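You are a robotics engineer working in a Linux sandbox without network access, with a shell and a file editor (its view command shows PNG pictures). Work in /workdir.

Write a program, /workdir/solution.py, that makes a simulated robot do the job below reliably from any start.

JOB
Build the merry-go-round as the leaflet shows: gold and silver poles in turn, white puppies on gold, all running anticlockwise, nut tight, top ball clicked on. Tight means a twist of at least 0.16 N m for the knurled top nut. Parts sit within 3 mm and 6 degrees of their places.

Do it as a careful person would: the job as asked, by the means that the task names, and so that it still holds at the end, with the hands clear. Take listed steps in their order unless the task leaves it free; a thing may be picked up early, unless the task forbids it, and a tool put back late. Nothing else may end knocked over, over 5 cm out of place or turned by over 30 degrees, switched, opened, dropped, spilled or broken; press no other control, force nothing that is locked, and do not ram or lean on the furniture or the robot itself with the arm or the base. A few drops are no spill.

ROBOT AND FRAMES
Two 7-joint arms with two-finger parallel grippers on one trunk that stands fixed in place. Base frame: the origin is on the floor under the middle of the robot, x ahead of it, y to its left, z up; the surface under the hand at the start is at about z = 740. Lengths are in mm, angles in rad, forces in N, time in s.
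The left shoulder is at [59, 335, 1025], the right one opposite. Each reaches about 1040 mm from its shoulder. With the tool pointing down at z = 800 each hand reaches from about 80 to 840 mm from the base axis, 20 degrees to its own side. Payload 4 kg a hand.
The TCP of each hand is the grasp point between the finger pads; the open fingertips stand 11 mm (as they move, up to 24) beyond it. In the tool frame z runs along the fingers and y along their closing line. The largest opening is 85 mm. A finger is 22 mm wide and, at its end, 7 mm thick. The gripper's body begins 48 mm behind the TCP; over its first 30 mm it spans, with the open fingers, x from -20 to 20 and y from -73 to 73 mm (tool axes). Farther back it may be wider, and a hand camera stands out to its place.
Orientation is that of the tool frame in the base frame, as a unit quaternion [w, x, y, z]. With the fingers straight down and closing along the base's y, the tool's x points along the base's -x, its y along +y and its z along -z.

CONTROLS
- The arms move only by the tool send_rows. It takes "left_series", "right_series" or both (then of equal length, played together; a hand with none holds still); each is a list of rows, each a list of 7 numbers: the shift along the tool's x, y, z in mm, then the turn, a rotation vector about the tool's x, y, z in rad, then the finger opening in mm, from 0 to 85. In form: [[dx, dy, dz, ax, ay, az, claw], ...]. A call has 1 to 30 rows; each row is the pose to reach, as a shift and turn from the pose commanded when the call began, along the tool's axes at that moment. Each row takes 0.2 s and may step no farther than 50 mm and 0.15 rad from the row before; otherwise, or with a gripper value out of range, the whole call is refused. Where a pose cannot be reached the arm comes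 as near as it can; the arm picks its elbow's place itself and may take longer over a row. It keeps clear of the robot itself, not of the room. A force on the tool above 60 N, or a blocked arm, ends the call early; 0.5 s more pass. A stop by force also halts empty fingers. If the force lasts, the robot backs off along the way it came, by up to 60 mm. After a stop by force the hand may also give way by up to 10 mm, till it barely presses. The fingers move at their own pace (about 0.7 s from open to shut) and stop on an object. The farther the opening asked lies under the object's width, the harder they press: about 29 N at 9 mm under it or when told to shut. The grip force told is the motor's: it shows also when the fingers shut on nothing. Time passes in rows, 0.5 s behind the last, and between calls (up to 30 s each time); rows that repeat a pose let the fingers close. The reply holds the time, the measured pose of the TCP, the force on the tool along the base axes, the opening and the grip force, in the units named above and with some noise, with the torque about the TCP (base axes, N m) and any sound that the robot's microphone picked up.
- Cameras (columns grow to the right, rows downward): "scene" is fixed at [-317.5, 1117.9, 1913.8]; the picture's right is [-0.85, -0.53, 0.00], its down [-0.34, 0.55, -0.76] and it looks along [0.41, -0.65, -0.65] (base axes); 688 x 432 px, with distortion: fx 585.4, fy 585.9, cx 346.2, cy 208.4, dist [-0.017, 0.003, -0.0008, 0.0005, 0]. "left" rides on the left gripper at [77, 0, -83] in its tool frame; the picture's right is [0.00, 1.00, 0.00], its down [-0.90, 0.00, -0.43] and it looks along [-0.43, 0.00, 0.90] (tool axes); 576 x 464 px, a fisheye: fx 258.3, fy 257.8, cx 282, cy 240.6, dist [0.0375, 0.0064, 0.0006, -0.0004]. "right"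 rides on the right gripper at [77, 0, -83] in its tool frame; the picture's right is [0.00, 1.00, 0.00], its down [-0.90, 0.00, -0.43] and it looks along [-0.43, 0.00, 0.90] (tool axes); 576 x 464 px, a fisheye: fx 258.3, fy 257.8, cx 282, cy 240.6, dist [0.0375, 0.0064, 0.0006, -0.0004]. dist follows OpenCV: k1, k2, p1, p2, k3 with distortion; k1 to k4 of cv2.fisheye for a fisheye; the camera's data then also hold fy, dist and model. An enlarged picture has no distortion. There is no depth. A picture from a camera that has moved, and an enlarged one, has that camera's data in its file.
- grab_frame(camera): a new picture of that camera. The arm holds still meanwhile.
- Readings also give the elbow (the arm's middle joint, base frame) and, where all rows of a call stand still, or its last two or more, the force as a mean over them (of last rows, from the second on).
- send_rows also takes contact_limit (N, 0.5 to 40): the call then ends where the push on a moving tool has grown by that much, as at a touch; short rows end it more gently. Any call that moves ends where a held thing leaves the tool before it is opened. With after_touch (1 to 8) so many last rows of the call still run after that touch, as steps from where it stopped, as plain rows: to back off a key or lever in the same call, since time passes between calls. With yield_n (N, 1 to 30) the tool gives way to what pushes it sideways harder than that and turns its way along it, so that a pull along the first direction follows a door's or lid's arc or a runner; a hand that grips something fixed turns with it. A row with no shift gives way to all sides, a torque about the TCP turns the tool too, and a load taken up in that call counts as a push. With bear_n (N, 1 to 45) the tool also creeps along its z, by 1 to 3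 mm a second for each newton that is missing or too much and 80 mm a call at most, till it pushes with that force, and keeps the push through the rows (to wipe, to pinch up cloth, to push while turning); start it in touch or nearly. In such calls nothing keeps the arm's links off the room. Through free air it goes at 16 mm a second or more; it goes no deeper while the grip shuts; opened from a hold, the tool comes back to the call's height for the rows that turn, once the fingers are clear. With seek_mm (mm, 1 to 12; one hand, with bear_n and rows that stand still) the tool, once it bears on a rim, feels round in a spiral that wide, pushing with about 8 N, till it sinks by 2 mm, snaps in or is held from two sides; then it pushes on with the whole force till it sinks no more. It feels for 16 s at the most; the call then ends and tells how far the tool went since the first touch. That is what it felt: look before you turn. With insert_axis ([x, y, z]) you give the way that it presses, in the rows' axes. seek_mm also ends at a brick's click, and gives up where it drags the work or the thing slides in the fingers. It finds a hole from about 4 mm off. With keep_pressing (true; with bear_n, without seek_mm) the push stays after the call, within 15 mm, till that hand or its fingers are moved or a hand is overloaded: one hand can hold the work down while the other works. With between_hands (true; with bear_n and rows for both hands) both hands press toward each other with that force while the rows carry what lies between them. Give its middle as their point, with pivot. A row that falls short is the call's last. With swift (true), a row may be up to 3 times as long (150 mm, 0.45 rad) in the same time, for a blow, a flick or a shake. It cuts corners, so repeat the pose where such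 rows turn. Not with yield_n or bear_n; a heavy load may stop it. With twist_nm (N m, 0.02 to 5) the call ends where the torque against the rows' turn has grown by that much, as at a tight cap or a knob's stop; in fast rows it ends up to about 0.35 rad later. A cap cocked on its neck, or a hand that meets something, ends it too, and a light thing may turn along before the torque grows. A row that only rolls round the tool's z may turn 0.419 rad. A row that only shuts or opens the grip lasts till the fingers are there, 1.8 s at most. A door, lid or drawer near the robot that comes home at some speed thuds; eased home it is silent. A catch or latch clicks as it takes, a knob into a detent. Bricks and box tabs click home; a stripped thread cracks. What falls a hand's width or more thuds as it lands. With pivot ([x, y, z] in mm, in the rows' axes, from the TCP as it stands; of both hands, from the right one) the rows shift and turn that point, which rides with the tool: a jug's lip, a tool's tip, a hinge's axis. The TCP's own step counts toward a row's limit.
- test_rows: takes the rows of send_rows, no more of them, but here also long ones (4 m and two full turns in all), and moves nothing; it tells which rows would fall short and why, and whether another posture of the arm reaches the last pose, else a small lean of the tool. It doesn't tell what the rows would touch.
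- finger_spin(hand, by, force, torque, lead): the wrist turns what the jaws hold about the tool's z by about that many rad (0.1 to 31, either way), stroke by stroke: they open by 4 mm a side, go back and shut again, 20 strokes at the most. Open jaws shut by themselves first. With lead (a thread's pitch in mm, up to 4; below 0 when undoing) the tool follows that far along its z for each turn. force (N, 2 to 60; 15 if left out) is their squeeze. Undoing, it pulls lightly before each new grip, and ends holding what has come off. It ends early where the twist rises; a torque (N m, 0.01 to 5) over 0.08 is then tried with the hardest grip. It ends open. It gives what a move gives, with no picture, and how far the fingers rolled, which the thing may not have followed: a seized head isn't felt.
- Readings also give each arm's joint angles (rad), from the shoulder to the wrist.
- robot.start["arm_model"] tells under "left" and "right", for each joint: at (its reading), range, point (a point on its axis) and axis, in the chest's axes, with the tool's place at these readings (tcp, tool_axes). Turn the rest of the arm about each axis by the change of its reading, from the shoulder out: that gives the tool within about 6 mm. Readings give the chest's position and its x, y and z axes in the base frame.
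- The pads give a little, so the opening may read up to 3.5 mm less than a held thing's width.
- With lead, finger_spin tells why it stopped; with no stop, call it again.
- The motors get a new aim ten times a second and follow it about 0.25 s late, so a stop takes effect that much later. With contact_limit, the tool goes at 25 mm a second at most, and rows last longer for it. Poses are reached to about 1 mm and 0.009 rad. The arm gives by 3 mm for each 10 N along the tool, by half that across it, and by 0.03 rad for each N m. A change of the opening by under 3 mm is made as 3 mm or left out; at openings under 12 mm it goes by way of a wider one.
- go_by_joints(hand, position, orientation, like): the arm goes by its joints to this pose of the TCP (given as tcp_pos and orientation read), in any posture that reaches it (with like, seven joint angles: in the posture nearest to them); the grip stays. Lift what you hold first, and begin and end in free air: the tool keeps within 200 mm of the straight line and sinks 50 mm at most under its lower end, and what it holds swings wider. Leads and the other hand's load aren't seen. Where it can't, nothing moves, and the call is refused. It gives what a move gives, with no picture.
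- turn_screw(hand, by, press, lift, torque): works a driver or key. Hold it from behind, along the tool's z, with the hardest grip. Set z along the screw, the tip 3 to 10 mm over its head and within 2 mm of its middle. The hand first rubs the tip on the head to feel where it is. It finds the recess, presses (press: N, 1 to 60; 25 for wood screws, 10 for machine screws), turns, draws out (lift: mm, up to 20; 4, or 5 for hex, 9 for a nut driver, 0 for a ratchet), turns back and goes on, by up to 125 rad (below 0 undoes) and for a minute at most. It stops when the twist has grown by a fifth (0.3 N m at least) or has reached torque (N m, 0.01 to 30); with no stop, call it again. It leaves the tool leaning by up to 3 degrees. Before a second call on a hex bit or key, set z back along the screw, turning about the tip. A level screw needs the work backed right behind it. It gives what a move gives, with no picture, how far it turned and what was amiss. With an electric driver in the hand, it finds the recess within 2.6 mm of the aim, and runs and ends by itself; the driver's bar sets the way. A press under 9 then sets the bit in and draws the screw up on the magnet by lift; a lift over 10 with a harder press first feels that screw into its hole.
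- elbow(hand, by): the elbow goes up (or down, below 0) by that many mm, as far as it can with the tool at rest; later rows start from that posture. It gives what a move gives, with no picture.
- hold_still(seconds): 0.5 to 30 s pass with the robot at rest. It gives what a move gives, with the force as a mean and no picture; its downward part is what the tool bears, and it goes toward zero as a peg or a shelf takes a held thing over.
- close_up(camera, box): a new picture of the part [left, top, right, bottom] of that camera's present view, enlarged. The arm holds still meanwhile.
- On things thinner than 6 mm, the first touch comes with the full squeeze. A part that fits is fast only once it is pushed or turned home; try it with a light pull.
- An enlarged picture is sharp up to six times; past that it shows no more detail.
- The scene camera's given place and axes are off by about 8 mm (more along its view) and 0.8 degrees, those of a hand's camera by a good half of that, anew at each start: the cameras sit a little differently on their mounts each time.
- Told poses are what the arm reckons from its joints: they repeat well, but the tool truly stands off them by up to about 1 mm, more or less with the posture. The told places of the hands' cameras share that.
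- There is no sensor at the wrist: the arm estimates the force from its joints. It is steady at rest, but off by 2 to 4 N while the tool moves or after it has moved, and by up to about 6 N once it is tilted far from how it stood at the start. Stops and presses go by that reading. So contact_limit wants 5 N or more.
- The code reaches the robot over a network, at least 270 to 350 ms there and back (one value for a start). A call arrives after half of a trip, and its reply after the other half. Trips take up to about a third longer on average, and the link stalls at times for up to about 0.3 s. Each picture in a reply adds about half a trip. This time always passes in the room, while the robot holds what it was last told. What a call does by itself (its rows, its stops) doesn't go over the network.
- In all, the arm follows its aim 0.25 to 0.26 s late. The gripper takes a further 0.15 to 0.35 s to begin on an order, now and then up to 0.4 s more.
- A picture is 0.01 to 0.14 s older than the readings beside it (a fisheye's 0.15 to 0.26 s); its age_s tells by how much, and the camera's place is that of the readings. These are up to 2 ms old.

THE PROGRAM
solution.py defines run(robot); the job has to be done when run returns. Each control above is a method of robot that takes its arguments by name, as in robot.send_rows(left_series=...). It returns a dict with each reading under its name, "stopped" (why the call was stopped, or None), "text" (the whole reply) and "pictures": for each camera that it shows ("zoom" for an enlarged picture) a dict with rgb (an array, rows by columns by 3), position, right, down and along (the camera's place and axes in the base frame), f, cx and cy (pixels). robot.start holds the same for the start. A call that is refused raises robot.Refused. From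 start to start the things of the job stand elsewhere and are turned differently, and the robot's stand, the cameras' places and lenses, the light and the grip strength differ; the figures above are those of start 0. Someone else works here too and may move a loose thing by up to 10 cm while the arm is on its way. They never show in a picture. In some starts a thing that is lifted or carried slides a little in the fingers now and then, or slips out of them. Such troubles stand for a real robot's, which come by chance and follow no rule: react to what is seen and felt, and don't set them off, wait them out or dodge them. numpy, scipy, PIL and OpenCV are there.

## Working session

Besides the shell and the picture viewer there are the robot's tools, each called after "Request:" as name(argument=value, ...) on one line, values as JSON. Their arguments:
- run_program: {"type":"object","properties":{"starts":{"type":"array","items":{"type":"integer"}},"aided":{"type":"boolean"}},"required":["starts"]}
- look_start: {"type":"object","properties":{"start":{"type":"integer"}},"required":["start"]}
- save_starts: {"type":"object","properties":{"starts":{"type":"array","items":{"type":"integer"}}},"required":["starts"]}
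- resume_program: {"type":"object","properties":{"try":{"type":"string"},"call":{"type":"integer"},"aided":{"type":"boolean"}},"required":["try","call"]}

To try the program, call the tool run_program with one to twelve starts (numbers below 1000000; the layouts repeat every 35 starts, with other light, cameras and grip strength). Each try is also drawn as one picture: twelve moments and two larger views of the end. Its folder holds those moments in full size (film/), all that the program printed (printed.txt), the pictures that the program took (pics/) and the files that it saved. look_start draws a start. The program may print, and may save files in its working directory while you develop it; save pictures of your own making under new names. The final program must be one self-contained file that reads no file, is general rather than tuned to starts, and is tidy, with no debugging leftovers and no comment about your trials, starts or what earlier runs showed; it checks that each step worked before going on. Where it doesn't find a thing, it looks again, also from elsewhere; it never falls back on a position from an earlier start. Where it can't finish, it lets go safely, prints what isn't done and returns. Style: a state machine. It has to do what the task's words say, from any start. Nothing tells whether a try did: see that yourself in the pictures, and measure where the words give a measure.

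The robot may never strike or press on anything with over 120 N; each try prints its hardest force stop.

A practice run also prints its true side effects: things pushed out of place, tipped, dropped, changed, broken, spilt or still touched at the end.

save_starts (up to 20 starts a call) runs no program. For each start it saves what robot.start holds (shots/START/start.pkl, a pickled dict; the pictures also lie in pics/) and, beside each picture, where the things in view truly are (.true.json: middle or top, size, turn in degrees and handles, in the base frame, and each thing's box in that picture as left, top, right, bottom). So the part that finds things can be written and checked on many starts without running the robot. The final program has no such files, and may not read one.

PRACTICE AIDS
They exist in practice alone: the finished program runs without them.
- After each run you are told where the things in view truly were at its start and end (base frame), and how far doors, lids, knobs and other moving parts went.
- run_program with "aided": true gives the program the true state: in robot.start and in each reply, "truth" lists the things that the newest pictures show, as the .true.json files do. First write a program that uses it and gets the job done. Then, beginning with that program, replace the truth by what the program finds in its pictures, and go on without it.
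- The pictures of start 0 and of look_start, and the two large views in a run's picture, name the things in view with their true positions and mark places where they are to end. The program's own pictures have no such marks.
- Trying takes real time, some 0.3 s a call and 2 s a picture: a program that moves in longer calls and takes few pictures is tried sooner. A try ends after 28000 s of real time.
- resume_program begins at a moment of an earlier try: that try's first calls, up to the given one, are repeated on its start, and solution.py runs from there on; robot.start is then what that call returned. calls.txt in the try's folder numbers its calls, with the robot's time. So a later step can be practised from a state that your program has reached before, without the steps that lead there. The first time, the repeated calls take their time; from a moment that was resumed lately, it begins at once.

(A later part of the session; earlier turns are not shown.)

Request:
run_program(starts=[35,37,38,39,41,43,44,45,46,47,48,51], aided=true)

```text
start 35: the program ran to its end; ended at 405 s after 172 calls; force stops 0; side effects: none; picture: runs/025_start35/film.png
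truly, at the start (base frame, mm): round red base middle [437.0, 11.0, 847.0], turned -108.0 degrees; white bearing ring middle [269.0, -254.0, 762.0], turned -90.0 degrees; teal turntable middle [443.0, 260.0, 772.0], turned -90.0 degrees; gold pole middle [323.0, -145.0, 806.0], turned -90.0 degrees; white wooden puppy middle [317.0, 337.0, 777.0], turned -90.0 degrees; silver pole middle [323.0, -183.0, 806.0], turned -90.0 degrees; brown wooden puppy middle [317.0, 259.0, 777.0], turned -90.0 degrees; gold pole middle [323.0, -259.0, 806.0], turned -90.0 degrees; white wooden puppy middle [317.0, 181.0, 777.0], turned -90.0 degrees; silver pole middle [323.0, -221.0, 806.0], turned -90.0 degrees; brown wooden puppy middle [265.0, 337.0, 777.0], turned -90.0 degrees; gold pole middle [323.0, -297.0, 806.0], turned -90.0 degrees; white wooden puppy middle [265.0, 259.0, 777.0], turned -90.0 degrees; silver pole middle [323.0, -335.0, 806.0], turned -90.0 degrees; brown wooden puppy middle [265.0, 181.0, 777.0], turned -90.0 degrees; striped drum middle [218.0, -64.0, 763.0], turned -164.0 degrees
truly, at the end (base frame, mm): round red base middle [437.0, 11.0, 847.0], turned -108.0 degrees; white bearing ring middle [269.0, -254.0, 762.0], turned -90.0 degrees; teal turntable middle [443.0, 260.0, 772.0], turned -90.0 degrees; gold pole middle [323.0, -145.0, 806.0], turned -90.0 degrees; white wooden puppy middle [317.0, 337.0, 777.0], turned -90.0 degrees; silver pole middle [323.0, -183.0, 806.0], turned -90.0 degrees; brown wooden puppy middle [317.0, 259.0, 777.0], turned -90.0 degrees; gold pole middle [323.0, -259.0, 806.0], turned -90.0 degrees; white wooden puppy middle [317.0, 181.0, 777.0], turned -90.0 degrees; silver pole middle [323.0, -221.0, 806.0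], turned -90.0 degrees; brown wooden puppy middle [265.0, 337.0, 777.0], turned -90.0 degrees; gold pole middle [323.0, -297.0, 806.0], turned -90.0 degrees; white wooden puppy middle [265.0, 259.0, 777.0], turned -90.0 degrees; silver pole middle [323.0, -335.0, 806.0], turned -90.0 degrees; brown wooden puppy middle [265.0, 181.0, 777.0], turned -90.0 degrees; striped drum middle [218.0, -64.0, 763.0], turned -164.0 degrees
left 23 t 168.6 real 472
cpu 117.151367676 t 404.4 real 738.3756663799286

start 37: the program ran to its end; ended at 399 s after 171 calls; force stops 0; side effects: none; picture: runs/025_start37/film.png
truly, at the start (base frame, mm): round red base middle [545.0, -34.0, 847.0], turned -79.0 degrees; white bearing ring middle [369.0, -304.0, 762.0], turned -90.0 degrees; teal turntable middle [543.0, 210.0, 772.0], turned -90.0 degrees; gold pole middle [423.0, -195.0, 806.0], turned -90.0 degrees; white wooden puppy middle [417.0, 287.0, 777.0], turned -90.0 degrees; silver pole middle [423.0, -233.0, 806.0], turned -90.0 degrees; brown wooden puppy middle [417.0, 209.0, 777.0], turned -90.0 degrees; gold pole middle [423.0, -309.0, 806.0], turned -90.0 degrees; white wooden puppy middle [417.0, 131.0, 777.0], turned -90.0 degrees; silver pole middle [423.0, -271.0, 806.0], turned -90.0 degrees; brown wooden puppy middle [365.0, 287.0, 777.0], turned -90.0 degrees; gold pole middle [423.0, -347.0, 806.0], turned -90.0 degrees; white wooden puppy middle [365.0, 209.0, 777.0], turned -90.0 degrees; silver pole middle [423.0, -385.0, 806.0], turned -90.0 degrees; brown wooden puppy middle [365.0, 131.0, 777.0], turned -90.0 degrees; striped drum middle [336.0, -118.0, 763.0], turned -175.0 degrees
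truly, at the end (base frame, mm): round red base middle [545.0, -34.0, 847.0], turned -79.0 degrees; white bearing ring middle [369.0, -304.0, 762.0], turned -90.0 degrees; teal turntable middle [543.0, 210.0, 772.0], turned -90.0 degrees; gold pole middle [423.0, -195.0, 806.0], turned -90.0 degrees; white wooden puppy middle [417.0, 287.0, 777.0], turned -90.0 degrees; silver pole middle [423.0, -233.0, 806.0], turned -90.0 degrees; brown wooden puppy middle [417.0, 209.0, 777.0], turned -90.0 degrees; gold pole middle [423.0, -309.0, 806.0], turned -90.0 degrees; white wooden puppy middle [417.0, 131.0, 777.0], turned -90.0 degrees; silver pole middle [423.0, -271.0, 806.0], turned -90.0 degrees; brown wooden puppy middle [365.0, 287.0, 777.0], turned -90.0 degrees; gold pole middle [423.0, -347.0, 806.0], turned -90.0 degrees; white wooden puppy middle [365.0, 209.0, 777.0], turned -90.0 degrees; silver pole middle [423.0, -385.0, 806.0], turned -90.0 degrees; brown wooden puppy middle [365.0, 131.0, 777.0], turned -90.0 degrees; striped drum middle [336.0, -118.0, 763.0], turned -175.0 degrees
left 23 t 174.4 real 439
cpu 100.329855102 t 398.4 real 683.7245779037476

start 38: the program ran to its end; ended at 782 s after 324 calls; force stops 0; side effects: none; picture: runs/025_start38/film.png
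truly, at the start (base frame, mm): round red base middle [485.0, -76.0, 847.0], turned -92.0 degrees; white bearing ring middle [319.0, -354.0, 762.0], turned -90.0 degrees; teal turntable middle [493.0, 160.0, 772.0], turned -90.0 degrees; gold pole middle [373.0, -245.0, 806.0], turned -90.0 degrees; white wooden puppy middle [367.0, 237.0, 777.0], turned -90.0 degrees; silver pole middle [373.0, -283.0, 806.0], turned -90.0 degrees; brown wooden puppy middle [367.0, 159.0, 777.0], turned -90.0 degrees; gold pole middle [373.0, -359.0, 806.0], turned -90.0 degrees; white wooden puppy middle [367.0, 81.0, 777.0], turned -90.0 degrees; silver pole middle [373.0, -321.0, 806.0], turned -90.0 degrees; brown wooden puppy middle [315.0, 237.0, 777.0], turned -90.0 degrees; gold pole middle [373.0, -397.0, 806.0], turned -90.0 degrees; white wooden puppy middle [315.0, 159.0, 777.0], turned -90.0 degrees; silver pole middle [373.0, -435.0, 806.0], turned -90.0 degrees; brown wooden puppy middle [315.0, 81.0, 777.0], turned -90.0 degrees; striped drum middle [322.0, -169.0, 763.0], turned 0.0 degrees
truly, at the end (base frame, mm): round red base middle [485.0, -76.0, 847.0], turned -92.0 degrees; white bearing ring middle [319.0, -354.0, 762.0], turned -90.0 degrees; teal turntable middle [493.0, 160.0, 772.0], turned -90.0 degrees; gold pole middle [373.0, -245.0, 806.0], turned -90.0 degrees; white wooden puppy middle [367.0, 237.0, 777.0], turned -90.0 degrees; silver pole middle [373.0, -283.0, 806.0], turned -90.0 degrees; brown wooden puppy middle [367.0, 159.0, 777.0], turned -90.0 degrees; gold pole middle [373.0, -359.0, 806.0], turned -90.0 degrees; white wooden puppy middle [367.0, 81.0, 777.0], turned -90.0 degrees; silver pole middle [373.0, -321.0, 806.0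], turned -90.0 degrees; brown wooden puppy middle [315.0, 237.0, 777.0], turned -90.0 degrees; gold pole middle [373.0, -397.0, 806.0], turned -90.0 degrees; white wooden puppy middle [315.0, 159.0, 777.0], turned -90.0 degrees; silver pole middle [373.0, -435.0, 806.0], turned -90.0 degrees; brown wooden puppy middle [315.0, 81.0, 777.0], turned -90.0 degrees; striped drum middle [322.0, -169.0, 763.0], turned 0.0 degrees
calibrate: the right camera could not be calibrated
calibrate: the left camera could not be calibrated
calibrate: the left camera could not be calibrated
left 23 t 560.1 real 884
choose: the bearing ring cannot be gripped
choose: the bead cannot be gripped
cpu 210.44463314 t 781.5 real 1064.3816192150116

start 39: the program ran to its end; ended at 399 s after 171 calls; force stops 0; side effects: none; picture: runs/025_start39/film.png
truly, at the start (base frame, mm): round red base middle [562.0, 10.0, 847.0], turned -91.0 degrees; white bearing ring middle [419.0, -254.0, 762.0], turned -90.0 degrees; teal turntable middle [593.0, 260.0, 772.0], turned -90.0 degrees; gold pole middle [473.0, -145.0, 806.0], turned -90.0 degrees; white wooden puppy middle [467.0, 337.0, 777.0], turned -90.0 degrees; silver pole middle [473.0, -183.0, 806.0], turned -90.0 degrees; brown wooden puppy middle [467.0, 259.0, 777.0], turned -90.0 degrees; gold pole middle [473.0, -259.0, 806.0], turned -90.0 degrees; white wooden puppy middle [467.0, 181.0, 777.0], turned -90.0 degrees; silver pole middle [473.0, -221.0, 806.0], turned -90.0 degrees; brown wooden puppy middle [415.0, 337.0, 777.0], turned -90.0 degrees; gold pole middle [473.0, -297.0, 806.0], turned -90.0 degrees; white wooden puppy middle [415.0, 259.0, 777.0], turned -90.0 degrees; silver pole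 middle [473.0, -335.0, 806.0], turned -90.0 degrees; brown wooden puppy middle [415.0, 181.0, 777.0], turned -90.0 degrees; striped drum middle [422.0, -65.0, 763.0], turned -2.0 degrees
truly, at the end (base frame, mm): round red base middle [562.0, 10.0, 847.0], turned -91.0 degrees; white bearing ring middle [419.0, -254.0, 762.0], turned -90.0 degrees; teal turntable middle [593.0, 260.0, 772.0], turned -90.0 degrees; gold pole middle [473.0, -145.0, 806.0], turned -90.0 degrees; white wooden puppy middle [467.0, 337.0, 777.0], turned -90.0 degrees; silver pole middle [473.0, -183.0, 806.0], turned -90.0 degrees; brown wooden puppy middle [467.0, 259.0, 777.0], turned -90.0 degrees; gold pole middle [473.0, -259.0, 806.0], turned -90.0 degrees; white wooden puppy middle [467.0, 181.0, 777.0], turned -90.0 degrees; silver pole middle [473.0, -221.0, 806.0], turned -90.0 degrees; brown wooden puppy middle [415.0, 337.0, 777.0], turned -90.0 degrees; gold pole middle [473.0, -297.0, 806.0], turned -90.0 degrees; white wooden puppy middle [415.0, 259.0, 777.0], turned -90.0 degrees; silver pole middle [473.0, -335.0, 806.0], turned -90.0 degrees; brown wooden puppy middle [415.0, 181.0, 777.0], turned -90.0 degrees; striped drum middle [422.0, -65.0, 763.0], turned -2.0 degrees
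left 23 t 169.8 real 374
cpu 94.668200735 t 398.2 real 589.0321028232574

start 41: the program ran to its end; ended at 423 s after 179 calls; force stops 0; side effects: none; picture: runs/025_start41/film.png
truly, at the start (base frame, mm): round red base middle [454.0, 72.0, 847.0], turned -11.0 degrees; white bearing ring middle [319.0, -204.0, 762.0], turned -90.0 degrees; teal turntable middle [493.0, 310.0, 772.0], turned -90.0 degrees; gold pole middle [373.0, -95.0, 806.0], turned -90.0 degrees; white wooden puppy middle [367.0, 387.0, 777.0], turned -90.0 degrees; silver pole middle [373.0, -133.0, 806.0], turned -90.0 degrees; brown wooden puppy middle [367.0, 309.0, 777.0], turned -90.0 degrees; gold pole middle [373.0, -209.0, 806.0], turned -90.0 degrees; white wooden puppy middle [367.0, 231.0, 777.0], turned -90.0 degrees; silver pole middle [373.0, -171.0, 806.0], turned -90.0 degrees; brown wooden puppy middle [315.0, 387.0, 777.0], turned -90.0 degrees; gold pole middle [373.0, -247.0, 806.0], turned -90.0 degrees; white wooden puppy middle [315.0, 309.0, 777.0], turned -90.0 degrees; silver pole middle [373.0, -285.0, 806.0], turned -90.0 degrees; brown wooden puppy middle [315.0, 231.0, 777.0], turned -90.0 degrees; striped drum middle [319.0, -102.0, 780.0], turned -90.0 degrees
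truly, at the end (base frame, mm): round red base middle [454.0, 72.0, 847.0], turned -11.0 degrees; white bearing ring middle [319.0, -204.0, 762.0], turned -90.0 degrees; teal turntable middle [493.0, 310.0, 772.0], turned -90.0 degrees; gold pole middle [373.0, -95.0, 806.0], turned -90.0 degrees; white wooden puppy middle [367.0, 387.0, 777.0], turned -90.0 degrees; silver pole middle [373.0, -133.0, 806.0], turned -90.0 degrees; brown wooden puppy middle [367.0, 309.0, 777.0], turned -90.0 degrees; gold pole middle [373.0, -209.0, 806.0], turned -90.0 degrees; white wooden puppy middle [367.0, 231.0, 777.0], turned -90.0 degrees; silver pole middle [373.0, -171.0, 806.0], turned -90.0 degrees; brown wooden puppy middle [315.0, 387.0, 777.0], turned -90.0 degrees; gold pole middle [373.0, -247.0, 806.0], turned -90.0 degrees; white wooden puppy middle [315.0, 309.0, 777.0], turned -90.0 degrees; silver pole middle [373.0, -285.0, 806.0], turned -90.0 degrees; brown wooden puppy middle [315.0, 231.0, 777.0], turned -90.0 degrees; striped drum middle [319.0, -102.0, 780.0], turned -90.0 degrees
left 23 t 169.2 real 409
cpu 107.377161486 t 422.0 real 678.5133347511292

start 43: the program ran to its end; ended at 455 s after 170 calls; force stops 0; side effects: none; picture: runs/025_start43/film.png
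truly, at the start (base frame, mm): round red base middle [481.0, 25.0, 847.0], turned -92.0 degrees; white bearing ring middle [369.0, -254.0, 762.0], turned -90.0 degrees; teal turntable middle [543.0, 260.0, 772.0], turned -90.0 degrees; gold pole middle [423.0, -145.0, 806.0], turned -90.0 degrees; white wooden puppy middle [417.0, 337.0, 777.0], turned -90.0 degrees; silver pole middle [423.0, -183.0, 806.0], turned -90.0 degrees; brown wooden puppy middle [417.0, 259.0, 777.0], turned -90.0 degrees; gold pole middle [423.0, -259.0, 806.0], turned -90.0 degrees; white wooden puppy middle [417.0, 181.0, 777.0], turned -90.0 degrees; silver pole middle [423.0, -221.0, 806.0], turned -90.0 degrees; brown wooden puppy middle [365.0, 337.0, 777.0], turned -90.0 degrees; gold pole middle [423.0, -297.0, 806.0], turned -90.0 degrees; white wooden puppy middle [365.0, 259.0, 777.0], turned -90.0 degrees; silver pole middle [423.0, -335.0, 806.0], turned -90.0 degrees; brown wooden puppy middle [365.0, 181.0, 777.0], turned -90.0 degrees; striped drum middle [408.0, -71.0, 763.0], turned -10.0 degrees
truly, at the end (base frame, mm): round red base middle [481.0, 25.0, 847.0], turned -92.0 degrees; white bearing ring middle [369.0, -254.0, 762.0], turned -90.0 degrees; teal turntable middle [543.0, 260.0, 772.0], turned -90.0 degrees; gold pole middle [423.0, -145.0, 806.0], turned -90.0 degrees; white wooden puppy middle [417.0, 337.0, 777.0], turned -90.0 degrees; silver pole middle [423.0, -183.0, 806.0], turned -90.0 degrees; brown wooden puppy middle [417.0, 259.0, 777.0], turned -90.0 degrees; gold pole middle [423.0, -259.0, 806.0], turned -90.0 degrees; white wooden puppy middle [417.0, 181.0, 777.0], turned -90.0 degrees; silver pole middle [423.0, -221.0, 806.0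], turned -90.0 degrees; brown wooden puppy middle [365.0, 337.0, 777.0], turned -90.0 degrees; gold pole middle [423.0, -297.0, 806.0], turned -90.0 degrees; white wooden puppy middle [365.0, 259.0, 777.0], turned -90.0 degrees; silver pole middle [423.0, -335.0, 806.0], turned -90.0 degrees; brown wooden puppy middle [365.0, 181.0, 777.0], turned -90.0 degrees; striped drum middle [408.0, -71.0, 763.0], turned -10.0 degrees
left 23 t 175.2 real 379
choose: the bead cannot be gripped
inspect: the top ball is not where it was
cpu 110.113038749 t 454.5 real 687.7551658153534

start 44: the program ran to its end; ended at 519 s after 215 calls; force stops 0; side effects: none; picture: runs/025_start44/film.png
truly, at the start (base frame, mm): round red base middle [426.0, -61.0, 847.0], turned -89.0 degrees; white bearing ring middle [269.0, -304.0, 762.0], turned -90.0 degrees; teal turntable middle [455.0, 225.0, 772.0], turned -82.0 degrees; gold pole middle [323.0, -195.0, 806.0], turned -90.0 degrees; white wooden puppy middle [320.0, 285.0, 777.0], turned -82.0 degrees; silver pole middle [323.0, -233.0, 806.0], turned -90.0 degrees; brown wooden puppy middle [330.0, 208.0, 777.0], turned -82.0 degrees; gold pole middle [323.0, -309.0, 806.0], turned -90.0 degrees; white wooden puppy middle [340.0, 130.0, 777.0], turned -82.0 degrees; silver pole middle [323.0, -271.0, 806.0], turned -90.0 degrees; brown wooden puppy middle [268.0, 278.0, 777.0], turned -82.0 degrees; gold pole middle [323.0, -347.0, 806.0], turned -90.0 degrees; white wooden puppy middle [279.0, 201.0, 777.0], turned -82.0 degrees; silver pole middle [323.0, -385.0, 806.0], turned -90.0 degrees; brown wooden puppy middle [289.0, 123.0, 777.0], turned -82.0 degrees; striped drum middle [264.0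, -122.0, 763.0], turned -176.0 degrees
truly, at the end (base frame, mm): round red base middle [426.0, -61.0, 847.0], turned -89.0 degrees; white bearing ring middle [269.0, -304.0, 762.0], turned -90.0 degrees; teal turntable middle [455.0, 225.0, 772.0], turned -82.0 degrees; gold pole middle [323.0, -195.0, 806.0], turned -90.0 degrees; white wooden puppy middle [320.0, 285.0, 777.0], turned -82.0 degrees; silver pole middle [323.0, -233.0, 806.0], turned -90.0 degrees; brown wooden puppy middle [330.0, 208.0, 777.0], turned -82.0 degrees; gold pole middle [323.0, -309.0, 806.0], turned -90.0 degrees; white wooden puppy middle [340.0, 130.0, 777.0], turned -82.0 degrees; silver pole middle [323.0, -271.0, 806.0], turned -90.0 degrees; brown wooden puppy middle [268.0, 278.0, 777.0], turned -82.0 degrees; gold pole middle [323.0, -347.0, 806.0], turned -90.0 degrees; white wooden puppy middle [279.0, 201.0, 777.0], turned -82.0 degrees; silver pole middle [323.0, -385.0, 806.0], turned -90.0 degrees; brown wooden puppy middle [289.0, 123.0, 777.0], turned -82.0 degrees; striped drum middle [264.0, -122.0, 763.0], turned -176.0 degrees
calibrate: the right arm finds no way
left 23 t 292.4 real 597
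inspect: the bearing ring is not where it was
inspect: the spacer is not where it was
choose: the bead cannot be gripped
choose: the top ball is not to be seen
cpu 137.391418042 t 518.0 real 797.5372512340546

start 45: the program ran to its end; ended at 392 s after 160 calls; force stops 0; side effects: none; picture: runs/025_start45/film.png
truly, at the start (base frame, mm): round red base middle [581.0, -23.0, 847.0], turned -92.0 degrees; white bearing ring middle [419.0, -304.0, 762.0], turned -90.0 degrees; teal turntable middle [593.0, 210.0, 772.0], turned -90.0 degrees; gold pole middle [473.0, -195.0, 806.0], turned -90.0 degrees; white wooden puppy middle [467.0, 287.0, 777.0], turned -90.0 degrees; silver pole middle [473.0, -233.0, 806.0], turned -90.0 degrees; brown wooden puppy middle [467.0, 209.0, 777.0], turned -90.0 degrees; gold pole middle [473.0, -309.0, 806.0], turned -90.0 degrees; white wooden puppy middle [467.0, 131.0, 777.0], turned -90.0 degrees; silver pole middle [473.0, -271.0, 806.0], turned -90.0 degrees; brown wooden puppy middle [415.0, 287.0, 777.0], turned -90.0 degrees; gold pole middle [473.0, -347.0, 806.0], turned -90.0 degrees; white wooden puppy middle [415.0, 209.0, 777.0], turned -90.0 degrees; silver pole middle [473.0, -385.0, 806.0], turned -90.0 degrees; brown wooden puppy middle [415.0, 131.0, 777.0], turned -90.0 degrees; striped drum middle [384.0, -118.0, 763.0], turned 6.0 degrees
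truly, at the end (base frame, mm): round red base middle [581.0, -23.0, 847.0], turned -92.0 degrees; white bearing ring middle [419.0, -304.0, 762.0], turned -90.0 degrees; teal turntable middle [593.0, 210.0, 772.0], turned -90.0 degrees; gold pole middle [473.0, -195.0, 806.0], turned -90.0 degrees; white wooden puppy middle [467.0, 287.0, 777.0], turned -90.0 degrees; silver pole middle [473.0, -233.0, 806.0], turned -90.0 degrees; brown wooden puppy middle [467.0, 209.0, 777.0], turned -90.0 degrees; gold pole middle [473.0, -309.0, 806.0], turned -90.0 degrees; white wooden puppy middle [467.0, 131.0, 777.0], turned -90.0 degrees; silver pole middle [473.0, -271.0, 806.0], turned -90.0 degrees; brown wooden puppy middle [415.0, 287.0, 777.0], turned -90.0 degrees; gold pole middle [473.0, -347.0, 806.0], turned -90.0 degrees; white wooden puppy middle [415.0, 209.0, 777.0], turned -90.0 degrees; silver pole middle [473.0, -385.0, 806.0], turned -90.0 degrees; brown wooden puppy middle [415.0, 131.0, 777.0], turned -90.0 degrees; striped drum middle [384.0, -118.0, 763.0], turned 6.0 degrees
left 23 t 175.0 real 375
choose: the bead cannot be gripped
choose: the top ball cannot be gripped
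cpu 100.675044746 t 391.2 real 639.2015035152435

start 46: the program ran to its end; ended at 403 s after 167 calls; force stops 0; side effects: none; picture: runs/025_start46/film.png
truly, at the start (base frame, mm): round red base middle [496.0, -43.0, 847.0], turned -92.0 degrees; white bearing ring middle [319.0, -304.0, 762.0], turned -90.0 degrees; teal turntable middle [493.0, 210.0, 772.0], turned -90.0 degrees; gold pole middle [373.0, -195.0, 806.0], turned -90.0 degrees; white wooden puppy middle [367.0, 287.0, 777.0], turned -90.0 degrees; silver pole middle [373.0, -233.0, 806.0], turned -90.0 degrees; brown wooden puppy middle [367.0, 209.0, 777.0], turned -90.0 degrees; gold pole middle [373.0, -309.0, 806.0], turned -90.0 degrees; white wooden puppy middle [367.0, 131.0, 777.0], turned -90.0 degrees; silver pole middle [373.0, -271.0, 806.0], turned -90.0 degrees; brown wooden puppy middle [315.0, 287.0, 777.0], turned -90.0 degrees; gold pole middle [373.0, -347.0, 806.0], turned -90.0 degrees; white wooden puppy middle [315.0, 209.0, 777.0], turned -90.0 degrees; silver pole middle [373.0, -385.0, 806.0], turned -90.0 degrees; brown wooden puppy middle [315.0, 131.0, 777.0], turned -90.0 degrees; striped drum middle [316.0, -122.0, 763.0], turned 3.0 degrees
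truly, at the end (base frame, mm): round red base middle [496.0, -43.0, 847.0], turned -92.0 degrees; white bearing ring middle [319.0, -304.0, 762.0], turned -90.0 degrees; teal turntable middle [493.0, 210.0, 772.0], turned -90.0 degrees; gold pole middle [373.0, -195.0, 806.0], turned -90.0 degrees; white wooden puppy middle [367.0, 287.0, 777.0], turned -90.0 degrees; silver pole middle [373.0, -233.0, 806.0], turned -90.0 degrees; brown wooden puppy middle [367.0, 209.0, 777.0], turned -90.0 degrees; gold pole middle [373.0, -309.0, 806.0], turned -90.0 degrees; white wooden puppy middle [367.0, 131.0, 777.0], turned -90.0 degrees; silver pole middle [373.0, -271.0, 806.0], turned -90.0 degrees; brown wooden puppy middle [315.0, 287.0, 777.0], turned -90.0 degrees; gold pole middle [373.0, -347.0, 806.0], turned -90.0 degrees; white wooden puppy middle [315.0, 209.0, 777.0], turned -90.0 degrees; silver pole middle [373.0, -385.0, 806.0], turned -90.0 degrees; brown wooden puppy middle [315.0, 131.0, 777.0], turned -90.0 degrees; striped drum middle [316.0, -122.0, 763.0], turned 3.0 degrees
left 23 t 166.1 real 451
choose: the bead cannot be gripped
cpu 116.24835455 t 402.0 real 715.6564276218414

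start 47: the program ran to its end; ended at 463 s after 179 calls; force stops 0; side effects: none; picture: runs/025_start47/film.png
truly, at the start (base frame, mm): round red base middle [458.0, 55.0, 847.0], turned -17.0 degrees; white bearing ring middle [269.0, -204.0, 762.0], turned -90.0 degrees; teal turntable middle [456.0, 316.0, 772.0], turned -86.0 degrees; gold pole middle [323.0, -95.0, 806.0], turned -90.0 degrees; white wooden puppy middle [325.0, 385.0, 777.0], turned -86.0 degrees; silver pole middle [323.0, -133.0, 806.0], turned -90.0 degrees; brown wooden puppy middle [330.0, 307.0, 777.0], turned -86.0 degrees; gold pole middle [323.0, -209.0, 806.0], turned -90.0 degrees; white wooden puppy middle [335.0, 230.0, 777.0], turned -86.0 degrees; silver pole middle [323.0, -171.0, 806.0], turned -90.0 degrees; brown wooden puppy middle [274.0, 382.0, 777.0], turned -86.0 degrees; gold pole middle [323.0, -247.0, 806.0], turned -90.0 degrees; white wooden puppy middle [278.0, 304.0, 777.0], turned -86.0 degrees; silver pole middle [323.0, -285.0, 806.0], turned -90.0 degrees; brown wooden puppy middle [283.0, 226.0, 777.0], turned -86.0 degrees; striped drum middle [269.0, -102.0, 780.0], turned -90.0 degrees
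truly, at the end (base frame, mm): round red base middle [458.0, 55.0, 847.0], turned -17.0 degrees; white bearing ring middle [269.0, -204.0, 762.0], turned -90.0 degrees; teal turntable middle [456.0, 316.0, 772.0], turned -86.0 degrees; gold pole middle [323.0, -95.0, 806.0], turned -90.0 degrees; white wooden puppy middle [325.0, 385.0, 777.0], turned -86.0 degrees; silver pole middle [323.0, -133.0, 806.0], turned -90.0 degrees; brown wooden puppy middle [330.0, 307.0, 777.0], turned -86.0 degrees; gold pole middle [323.0, -209.0, 806.0], turned -90.0 degrees; white wooden puppy middle [335.0, 230.0, 777.0], turned -86.0 degrees; silver pole middle [323.0, -171.0, 806.0], turned -90.0 degrees; brown wooden puppy middle [274.0, 382.0, 777.0], turned -86.0 degrees; gold pole middle [323.0, -247.0, 806.0], turned -90.0 degrees; white wooden puppy middle [278.0, 304.0, 777.0], turned -86.0 degrees; silver pole middle [323.0, -285.0, 806.0], turned -90.0 degrees; brown wooden puppy middle [283.0, 226.0, 777.0], turned -86.0 degrees; striped drum middle [269.0, -102.0, 780.0], turned -90.0 degrees
left 23 t 171.8 real 462
cpu 121.26908554 t 462.2 real 784.1861619949341

start 48: the program ran to its end; ended at 435 s after 177 calls; force stops 0; side effects: none; picture: runs/025_start48/film.png
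truly, at the start (base frame, mm): round red base middle [335.0, 65.0, 847.0], turned -177.0 degrees; white bearing ring middle [267.0, -204.0, 762.0], turned -89.0 degrees; teal turntable middle [443.0, 310.0, 772.0], turned -90.0 degrees; gold pole middle [319.0, -93.0, 806.0], turned -89.0 degrees; white wooden puppy middle [317.0, 387.0, 777.0], turned -90.0 degrees; silver pole middle [319.0, -131.0, 806.0], turned -89.0 degrees; brown wooden puppy middle [317.0, 309.0, 777.0], turned -90.0 degrees; gold pole middle [321.0, -207.0, 806.0], turned -89.0 degrees; white wooden puppy middle [317.0, 231.0, 777.0], turned -90.0 degrees; silver pole middle [320.0, -169.0, 806.0], turned -89.0 degrees; brown wooden puppy middle [265.0, 387.0, 777.0], turned -90.0 degrees; gold pole middle [322.0, -245.0, 806.0], turned -89.0 degrees; white wooden puppy middle [265.0, 309.0, 777.0], turned -90.0 degrees; silver pole middle [323.0, -283.0, 806.0], turned -89.0 degrees; brown wooden puppy middle [265.0, 231.0, 777.0], turned -90.0 degrees; striped drum middle [265.0, -102.0, 780.0], turned -89.0 degrees
truly, at the end (base frame, mm): round red base middle [335.0, 65.0, 847.0], turned -177.0 degrees; white bearing ring middle [267.0, -204.0, 762.0], turned -89.0 degrees; teal turntable middle [443.0, 310.0, 772.0], turned -90.0 degrees; gold pole middle [319.0, -93.0, 806.0], turned -89.0 degrees; white wooden puppy middle [317.0, 387.0, 777.0], turned -90.0 degrees; silver pole middle [319.0, -131.0, 806.0], turned -89.0 degrees; brown wooden puppy middle [317.0, 309.0, 777.0], turned -90.0 degrees; gold pole middle [321.0, -207.0, 806.0], turned -89.0 degrees; white wooden puppy middle [317.0, 231.0, 777.0], turned -90.0 degrees; silver pole middle [320.0, -169.0, 806.0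], turned -89.0 degrees; brown wooden puppy middle [265.0, 387.0, 777.0], turned -90.0 degrees; gold pole middle [322.0, -245.0, 806.0], turned -89.0 degrees; white wooden puppy middle [265.0, 309.0, 777.0], turned -90.0 degrees; silver pole middle [323.0, -283.0, 806.0], turned -89.0 degrees; brown wooden puppy middle [265.0, 231.0, 777.0], turned -90.0 degrees; striped drum middle [265.0, -102.0, 780.0], turned -89.0 degrees
left 23 t 171.5 real 459
cpu 110.634936502 t 434.6 real 749.1962702274323

start 51: the program ran to its end; ended at 1181 s after 468 calls; force stops 0; side effects: none; picture: runs/025_start51/film.png
truly, at the start (base frame, mm): round red base middle [396.0, 9.0, 847.0], turned 177.0 degrees; white bearing ring middle [269.0, -254.0, 762.0], turned -90.0 degrees; teal turntable middle [446.0, 241.0, 772.0], turned -90.0 degrees; gold pole middle [323.0, -145.0, 806.0], turned -90.0 degrees; white wooden puppy middle [320.0, 320.0, 777.0], turned -90.0 degrees; silver pole middle [323.0, -183.0, 806.0], turned -90.0 degrees; brown wooden puppy middle [320.0, 242.0, 777.0], turned -90.0 degrees; gold pole middle [323.0, -259.0, 806.0], turned -90.0 degrees; white wooden puppy middle [319.0, 164.0, 777.0], turned -90.0 degrees; silver pole middle [323.0, -221.0, 806.0], turned -90.0 degrees; brown wooden puppy middle [268.0, 320.0, 777.0], turned -90.0 degrees; gold pole middle [323.0, -297.0, 806.0], turned -90.0 degrees; white wooden puppy middle [268.0, 242.0, 777.0], turned -90.0 degrees; silver pole middle [323.0, -335.0, 806.0], turned -90.0 degrees; brown wooden puppy middle [267.0, 164.0, 777.0], turned -90.0 degrees; striped drum middle [216.0, -106.0, 770.0], turned -157.0 degrees
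truly, at the end (base frame, mm): round red base middle [396.0, 9.0, 847.0], turned 177.0 degrees; white bearing ring middle [269.0, -254.0, 762.0], turned -90.0 degrees; teal turntable middle [446.0, 241.0, 772.0], turned -90.0 degrees; gold pole middle [323.0, -145.0, 806.0], turned -90.0 degrees; white wooden puppy middle [320.0, 320.0, 777.0], turned -90.0 degrees; silver pole middle [323.0, -183.0, 806.0], turned -90.0 degrees; brown wooden puppy middle [320.0, 242.0, 777.0], turned -90.0 degrees; gold pole middle [323.0, -259.0, 806.0], turned -90.0 degrees; white wooden puppy middle [319.0, 164.0, 777.0], turned -90.0 degrees; silver pole middle [323.0, -221.0, 806.0], turned -90.0 degrees; brown wooden puppy middle [268.0, 320.0, 777.0], turned -90.0 degrees; gold pole middle [323.0, -297.0, 806.0], turned -90.0 degrees; white wooden puppy middle [268.0, 242.0, 777.0], turned -90.0 degrees; silver pole middle [323.0, -335.0, 806.0], turned -90.0 degrees; brown wooden puppy middle [267.0, 164.0, 777.0], turned -90.0 degrees; striped drum middle [216.0, -106.0, 770.0], turned -157.0 degrees
calibrate: the right camera could not be calibrated
calibrate: the right camera could not be calibrated
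calibrate: the right camera could not be calibrated
calibrate: the left camera could not be calibrated
calibrate: the left camera could not be calibrated
calibrate: the left camera could not be calibrated
left 23 t 959.9 real 1214
choose: the bearing ring cannot be gripped
choose: the drum cannot be gripped
inspect: the canopy is not where it was
choose: the bead cannot be gripped
choose: the top ball cannot be gripped
cpu 342.920406986 t 1180.7 real 1429.2208065986633
```

```bash
cd /workdir; sed -n '10,26p;90,98p;180,188p' /tmp/top.log | cut -c1-100; pkill -f "top -bn1"; grep "calibrate [0-9]" runs/025_*/log.txt | sed 's/runs.025_start//; s/.log.txt: *calibrate//' | awk '{k=$1; $1=""; a[k]=a[k] "\n     " $0} END{for(k in a) print k,a[k]}' | cut -c1-110
```

```text
%Cpu(s):  0.0 us,  2.3 sy,  0.0 ni, 95.3 id,  0.0 wa,  0.0 hi,  0.0 si,  2.3 st 
MiB Mem :   3984.7 total,   3467.1 free,    369.5 used,    375.3 buff/cache     
    1 root      10 -10   65492  13716  10124 S   0.0   0.3   1:37.75 process_a+
    2 root      20   0       0      0      0 S   0.0   0.0   0:00.00 kthreadd
    3 root      20   0       0      0      0 S   0.0   0.0   0:00.00 pool_work+
    4 root       0 -20       0      0      0 I   0.0   0.0   0:00.00 kworker/R+
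    5 root       0 -20       0      0      0 I   0.0   0.0   0:00.00 kworker/R+
02:20:57
%Cpu(s):  4.7 us,  4.7 sy,  0.0 ni, 90.7 id,  0.0 wa,  0.0 hi,  0.0 si,  0.0 st 
MiB Mem :   3984.7 total,   3049.8 free,    777.5 used,    384.5 buff/cache     
    1 root      10 -10   71348  18116  10124 S   4.9   0.4   1:37.93 process_a+
 5815 agent     20   0   18552  14728   8784 S   4.9   0.4   0:00.07 python3.13
    2 root      20   0       0      0      0 S   0.0   0.0   0:00.00 kthreadd
    3 root      20   0       0      0      0 S   0.0   0.0   0:00.00 pool_work+
    4 root       0 -20       0      0      0 I   0.0   0.0   0:00.00 kworker/R+
02:21:17
%Cpu(s): 67.4 us, 14.0 sy,  0.0 ni, 18.6 id,  0.0 wa,  0.0 hi,  0.0 si,  0.0 st 
%Cpu(s): 95.6 us,  2.2 sy,  0.0 ni,  0.0 id,  0.0 wa,  0.0 hi,  0.0 si,  2.2 st 
MiB Mem :   3984.7 total,    808.4 free,   3035.1 used,    368.6 buff/cache     
 5833 agent     20   0  652656 271496  51216 R  18.5   6.7   0:32.62 python3.13
 5837 agent     20   0  649260 268136  51284 R  18.5   6.6   0:32.65 python3.13
 5857 agent     20   0  659852 278828  51328 R  18.5   6.8   0:26.61 python3.13
 5891 agent     20   0  643276 262064  51168 R  18.5   6.4   0:22.36 python3.13
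 5913 agent     20   0  647184 265988  51144 R  18.5   6.5   0:22.16 python3.13
02:24:20
%Cpu(s): 97.9 us,  2.1 sy,  0.0 ni,  0.0 id,  0.0 wa,  0.0 hi,  0.0 si,  0.0 st 
 5869 agent     20   0  648660 269832  53160 R  25.7   6.6   0:59.37 python3.13
 5909 agent     20   0  646716 267572  52924 R  25.7   6.6   0:57.39 python3.13
 5837 agent     20   0  713988 334768  52992 R  21.4   8.2   1:05.63 python3.13
 5849 agent     20   0  647792 268668  52892 R  21.4   6.6   0:59.67 python3.13
 5891 agent     20   0  699652 318860  51424 R  21.4   7.8   0:58.23 python3.13
02:28:03
%Cpu(s): 97.7 us,  2.3 sy,  0.0 ni,  0.0 id,  0.0 wa,  0.0 hi,  0.0 si,  0.0 st 
MiB Mem :   3984.7 total,    215.9 free,   3456.6 used,    541.5 buff/cache     
 5849 agent     20   0  647792 268668  52892 R  27.8   6.6   1:03.80 python3.13
35 
      8 q 0.92 [ 268.6 -253.9 758. ] [-2.29 -0.62 3.38] [-0.75 -0.41 -0.08]
      8 q 0.87 [443.5 259.5 758. ] [ 1.83 -1.95 -3.85] [0.15 0.47 0.18]
      8 q 0.89 [436.6 11.1 740. ] [-1.91 0.08 3.9 ] [-0.65 -0.42 -0.13]
      8 q 0.88 [437.2 10.1 740. ] [ 1.89 -1.57 -3.01] [0.25 0.49 0.1 ]
37 
      8 q 0.94 [ 368.8 -303.9 758. ] [-0.97 -0.36 -4. ] [-0.04 -0.12 0.18]
      8 q 0.73 [542.5 210.8 758. ] [-0.38 0.63 -3.87] [0.12 0.16 0.16]
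      8 q 0.89 [544.9 -33.7 740. ] [-1. 0.17 -3.68] [ 0.02 -0.06 0.26]
      8 q 0.91 [544.8 -33.1 740. ] [ 0.01 0.05 -3.24] [0.04 0.13 0.04]
38 
      8 q 0.45 [ 320.4 -353.9 758. ] [ 6.44 0.3 -0.78] [-0.95 -0.21 -0.6 ]
      8 q 0.8 [494.5 160.7 758. ] [5.88 1.62 0.63] [-0.69 -0.09 -0.26]
      8 q 0.3 [369.1 244.5 758. ] [-10.18 14.39 13.63] [3.44 0.53 1.15]
      8 q 0.21 [365.2 228.6 758. ] [-41.25 -14.03 6.43] [-0.93 7.2 4.31]
      8 q 0.73 [492.9 159.8 758. ] [ 1.82 -2.41 -0.47] [0.66 0.11 0.26]
      8 q 0.89 [486.6 -75.3 740. ] [6.29 1.44 1.23] [-0.68 -0.14 -0.27]
      8 q 0.87 [484.8 -75.8 740. ] [ 2.6 -2.3 -0.24] [ 0.63 -0. 0.25]
39 
      8 q 0.92 [ 418.8 -253.5 758. ] [ 1.72 -0.66 -8.25] [ 0.05 0.21 -0.41]
      8 q 0.7 [592.1 259.8 758. ] [-2.81 -0.87 -5.54] [-0.06 0.12 0.44]
      8 q 0.88 [561.8 10.8 740. ] [ 1.58 -0.2 -7.59] [ 0.12 0.29 -0.37]
      8 q 0.91 [561.5 10. 740. ] [-3.66 0.19 -5.01] [0.15 0.26 0.4 ]
41 
      8 q 0.9 [ 318.9 -203.7 758. ] [ 2.51 -3.3 7.53] [-0.21 -0.56 -0.13]
      8 q 0.91 [492.2 310.4 758. ] [-3.05 -3.62 3.05] [0.01 0.07 0.13]
      8 q 0.86 [454. 72.4 740. ] [ 2.08 -2.75 8.5 ] [-0.08 -0.43 -0.13]
      8 q 0.88 [453.9 72.7 740. ] [-2.8 -3.09 3.81] [0.11 0.09 0.09]
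43 
      8 q 0.72 [ 368.9 -254.2 758. ] [-4.94 -1.44 -2.38] [-0.36 -0.55 0.14]
      8 q 0.9 [542.6 259.9 758. ] [ 2.16 -1.24 1.06] [-0.1 -0.64 -0.07]
      8 q 0.87 [480.7 24.7 740. ] [-6.2 -0.07 -1.83] [-0.15 -0.31 0.16]
      8 q 0.9 [480.1 25. 740. ] [ 1.24 -0.39 1.56] [ 0.04 -0.47 -0.04]
44 
      8 q 0.9 [ 269.3 -303.9 758. ] [ 3.47 3.57 -0.9 ] [ 0.31 -0.21 -0.3 ]
      8 q 0.73 [455.7 225.2 758. ] [5.01 4.22 1.88] [0.14 0.1 0.06]
      8 q 0.85 [426.7 -61.6 740. ] [ 2.62 3.61 -0.11] [ 0.33 -0.02 -0.33]
      8 q 0.83 [427.3 -61.6 740. ] [4.23 5.47 2.76] [0.37 0.25 0.02]
45 
      8 q 0.93 [ 418.8 -304. 758. ] [ 2.25 2.27 -1.08] [-0.15 -0.36 -0.08]
      8 q 0.84 [592.8 210.6 758. ] [ 6.55 1.25 -2.08] [-0.41 -0.23 -0.05]
      8 q 0.87 [580.4 -23.4 740. ] [ 2.15 3.03 -0.28] [-0.02 -0.3 -0.03]
      8 q 0.86 [580.7 -22.7 740. ] [ 6.56 1.4 -1.51] [-0.38 -0.19 -0.09]
46 
      8 q 0.94 [ 318.8 -303.8 758. ] [ 3.71 -0.46 1.41] [ 0.26 -0.51 -0.08]
      8 q 0.85 [493.2 210.4 758. ] [-6.47 -0.4 7.83] [-0.05 0.31 0.29]
      8 q 0.88 [495.7 -42.7 740. ] [ 3.8 -0.27 1.83] [ 0.29 -0.5 -0.07]
      8 q 0.84 [496.4 -42.3 740. ] [-7.08 -0.09 8.86] [0.01 0.42 0.31]
47 
      8 q 0.94 [ 268.7 -204.3 758. ] [ 1.32 3.58 -0.42] [-0.21 0.15 -0.35]
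      8 q 0.9 [455.6 315.6 758. ] [-6.1 3.84 -4.95] [-0.07 0.01 0.12]
      8 q 0.87 [457.7 54.8 740. ] [0.56 4.86 0.14] [-0. 0.31 -0.24]
      8 q 0.89 [457.7 54.9 740. ] [-5.76 4.03 -4.37] [-0.03 0. 0.05]
48 
      8 q 0.9 [ 267.1 -203.1 758. ] [-0.36 -0.55 -3.26] [ 0.33 -0.33 0.69]
      8 q 0.91 [442. 310. 758.] [ 4.97 -2.2 1.85] [-0.1 -0.15 0.1 ]
      8 q 0.88 [334.2 64.9 740. ] [-0.38 -0.42 -2.98] [ 0.34 -0.3 0.72]
      8 q 0.84 [334.1 65.2 740. ] [ 5.51 -1.38 2.4 ] [ 0.04 -0.17 -0.02]
51 
      8 q 0.53 [ 270.9 -253.3 758. ] [-5.7 -3.12 8.44] [-0.71 0.35 0.31]
      8 q 0.47 [ 270.5 -253.6 758. ] [-3.24 -4.29 8.29] [-0.93 -0.09 -0.62]
      7 q 0.24 [320.1 164.8 758. ] [-42.33 7.23 24.16] [ 1.21 6.73 -0.21]
      8 q 0.6 [447.1 242.2 758. ] [-3.29 -0.81 9.09] [-0.32 -0.08 0.03]
      8 q 0.0 [268.1 248.2 758. ] [-1.4 38.39 12.64] [7.09 0.23 0.6 ]
      8 q 0.18 [317.9 327.3 758. ] [36.6 1.51 6.33] [ 2.25 -5.1 -4.16]
      8 q 0.2 [321.5 306. 758. ] [-21.02 9.84 7.27] [ 2.84 2.82 -0.48]
      8 q 0.88 [445.1 241.3 758. ] [-3.17 -1.61 -7.74] [ 0.08 -0.09 -0.79]
      8 q 0.87 [397.3 9.8 740. ] [-3.43 -0.97 9.63] [-0.33 -0.04 -0.03]
      8 q 0.85 [395.5 9.4 740. ] [-3.18 -1.32 -6.75] [ 0.16 0.01 -0.83]
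```

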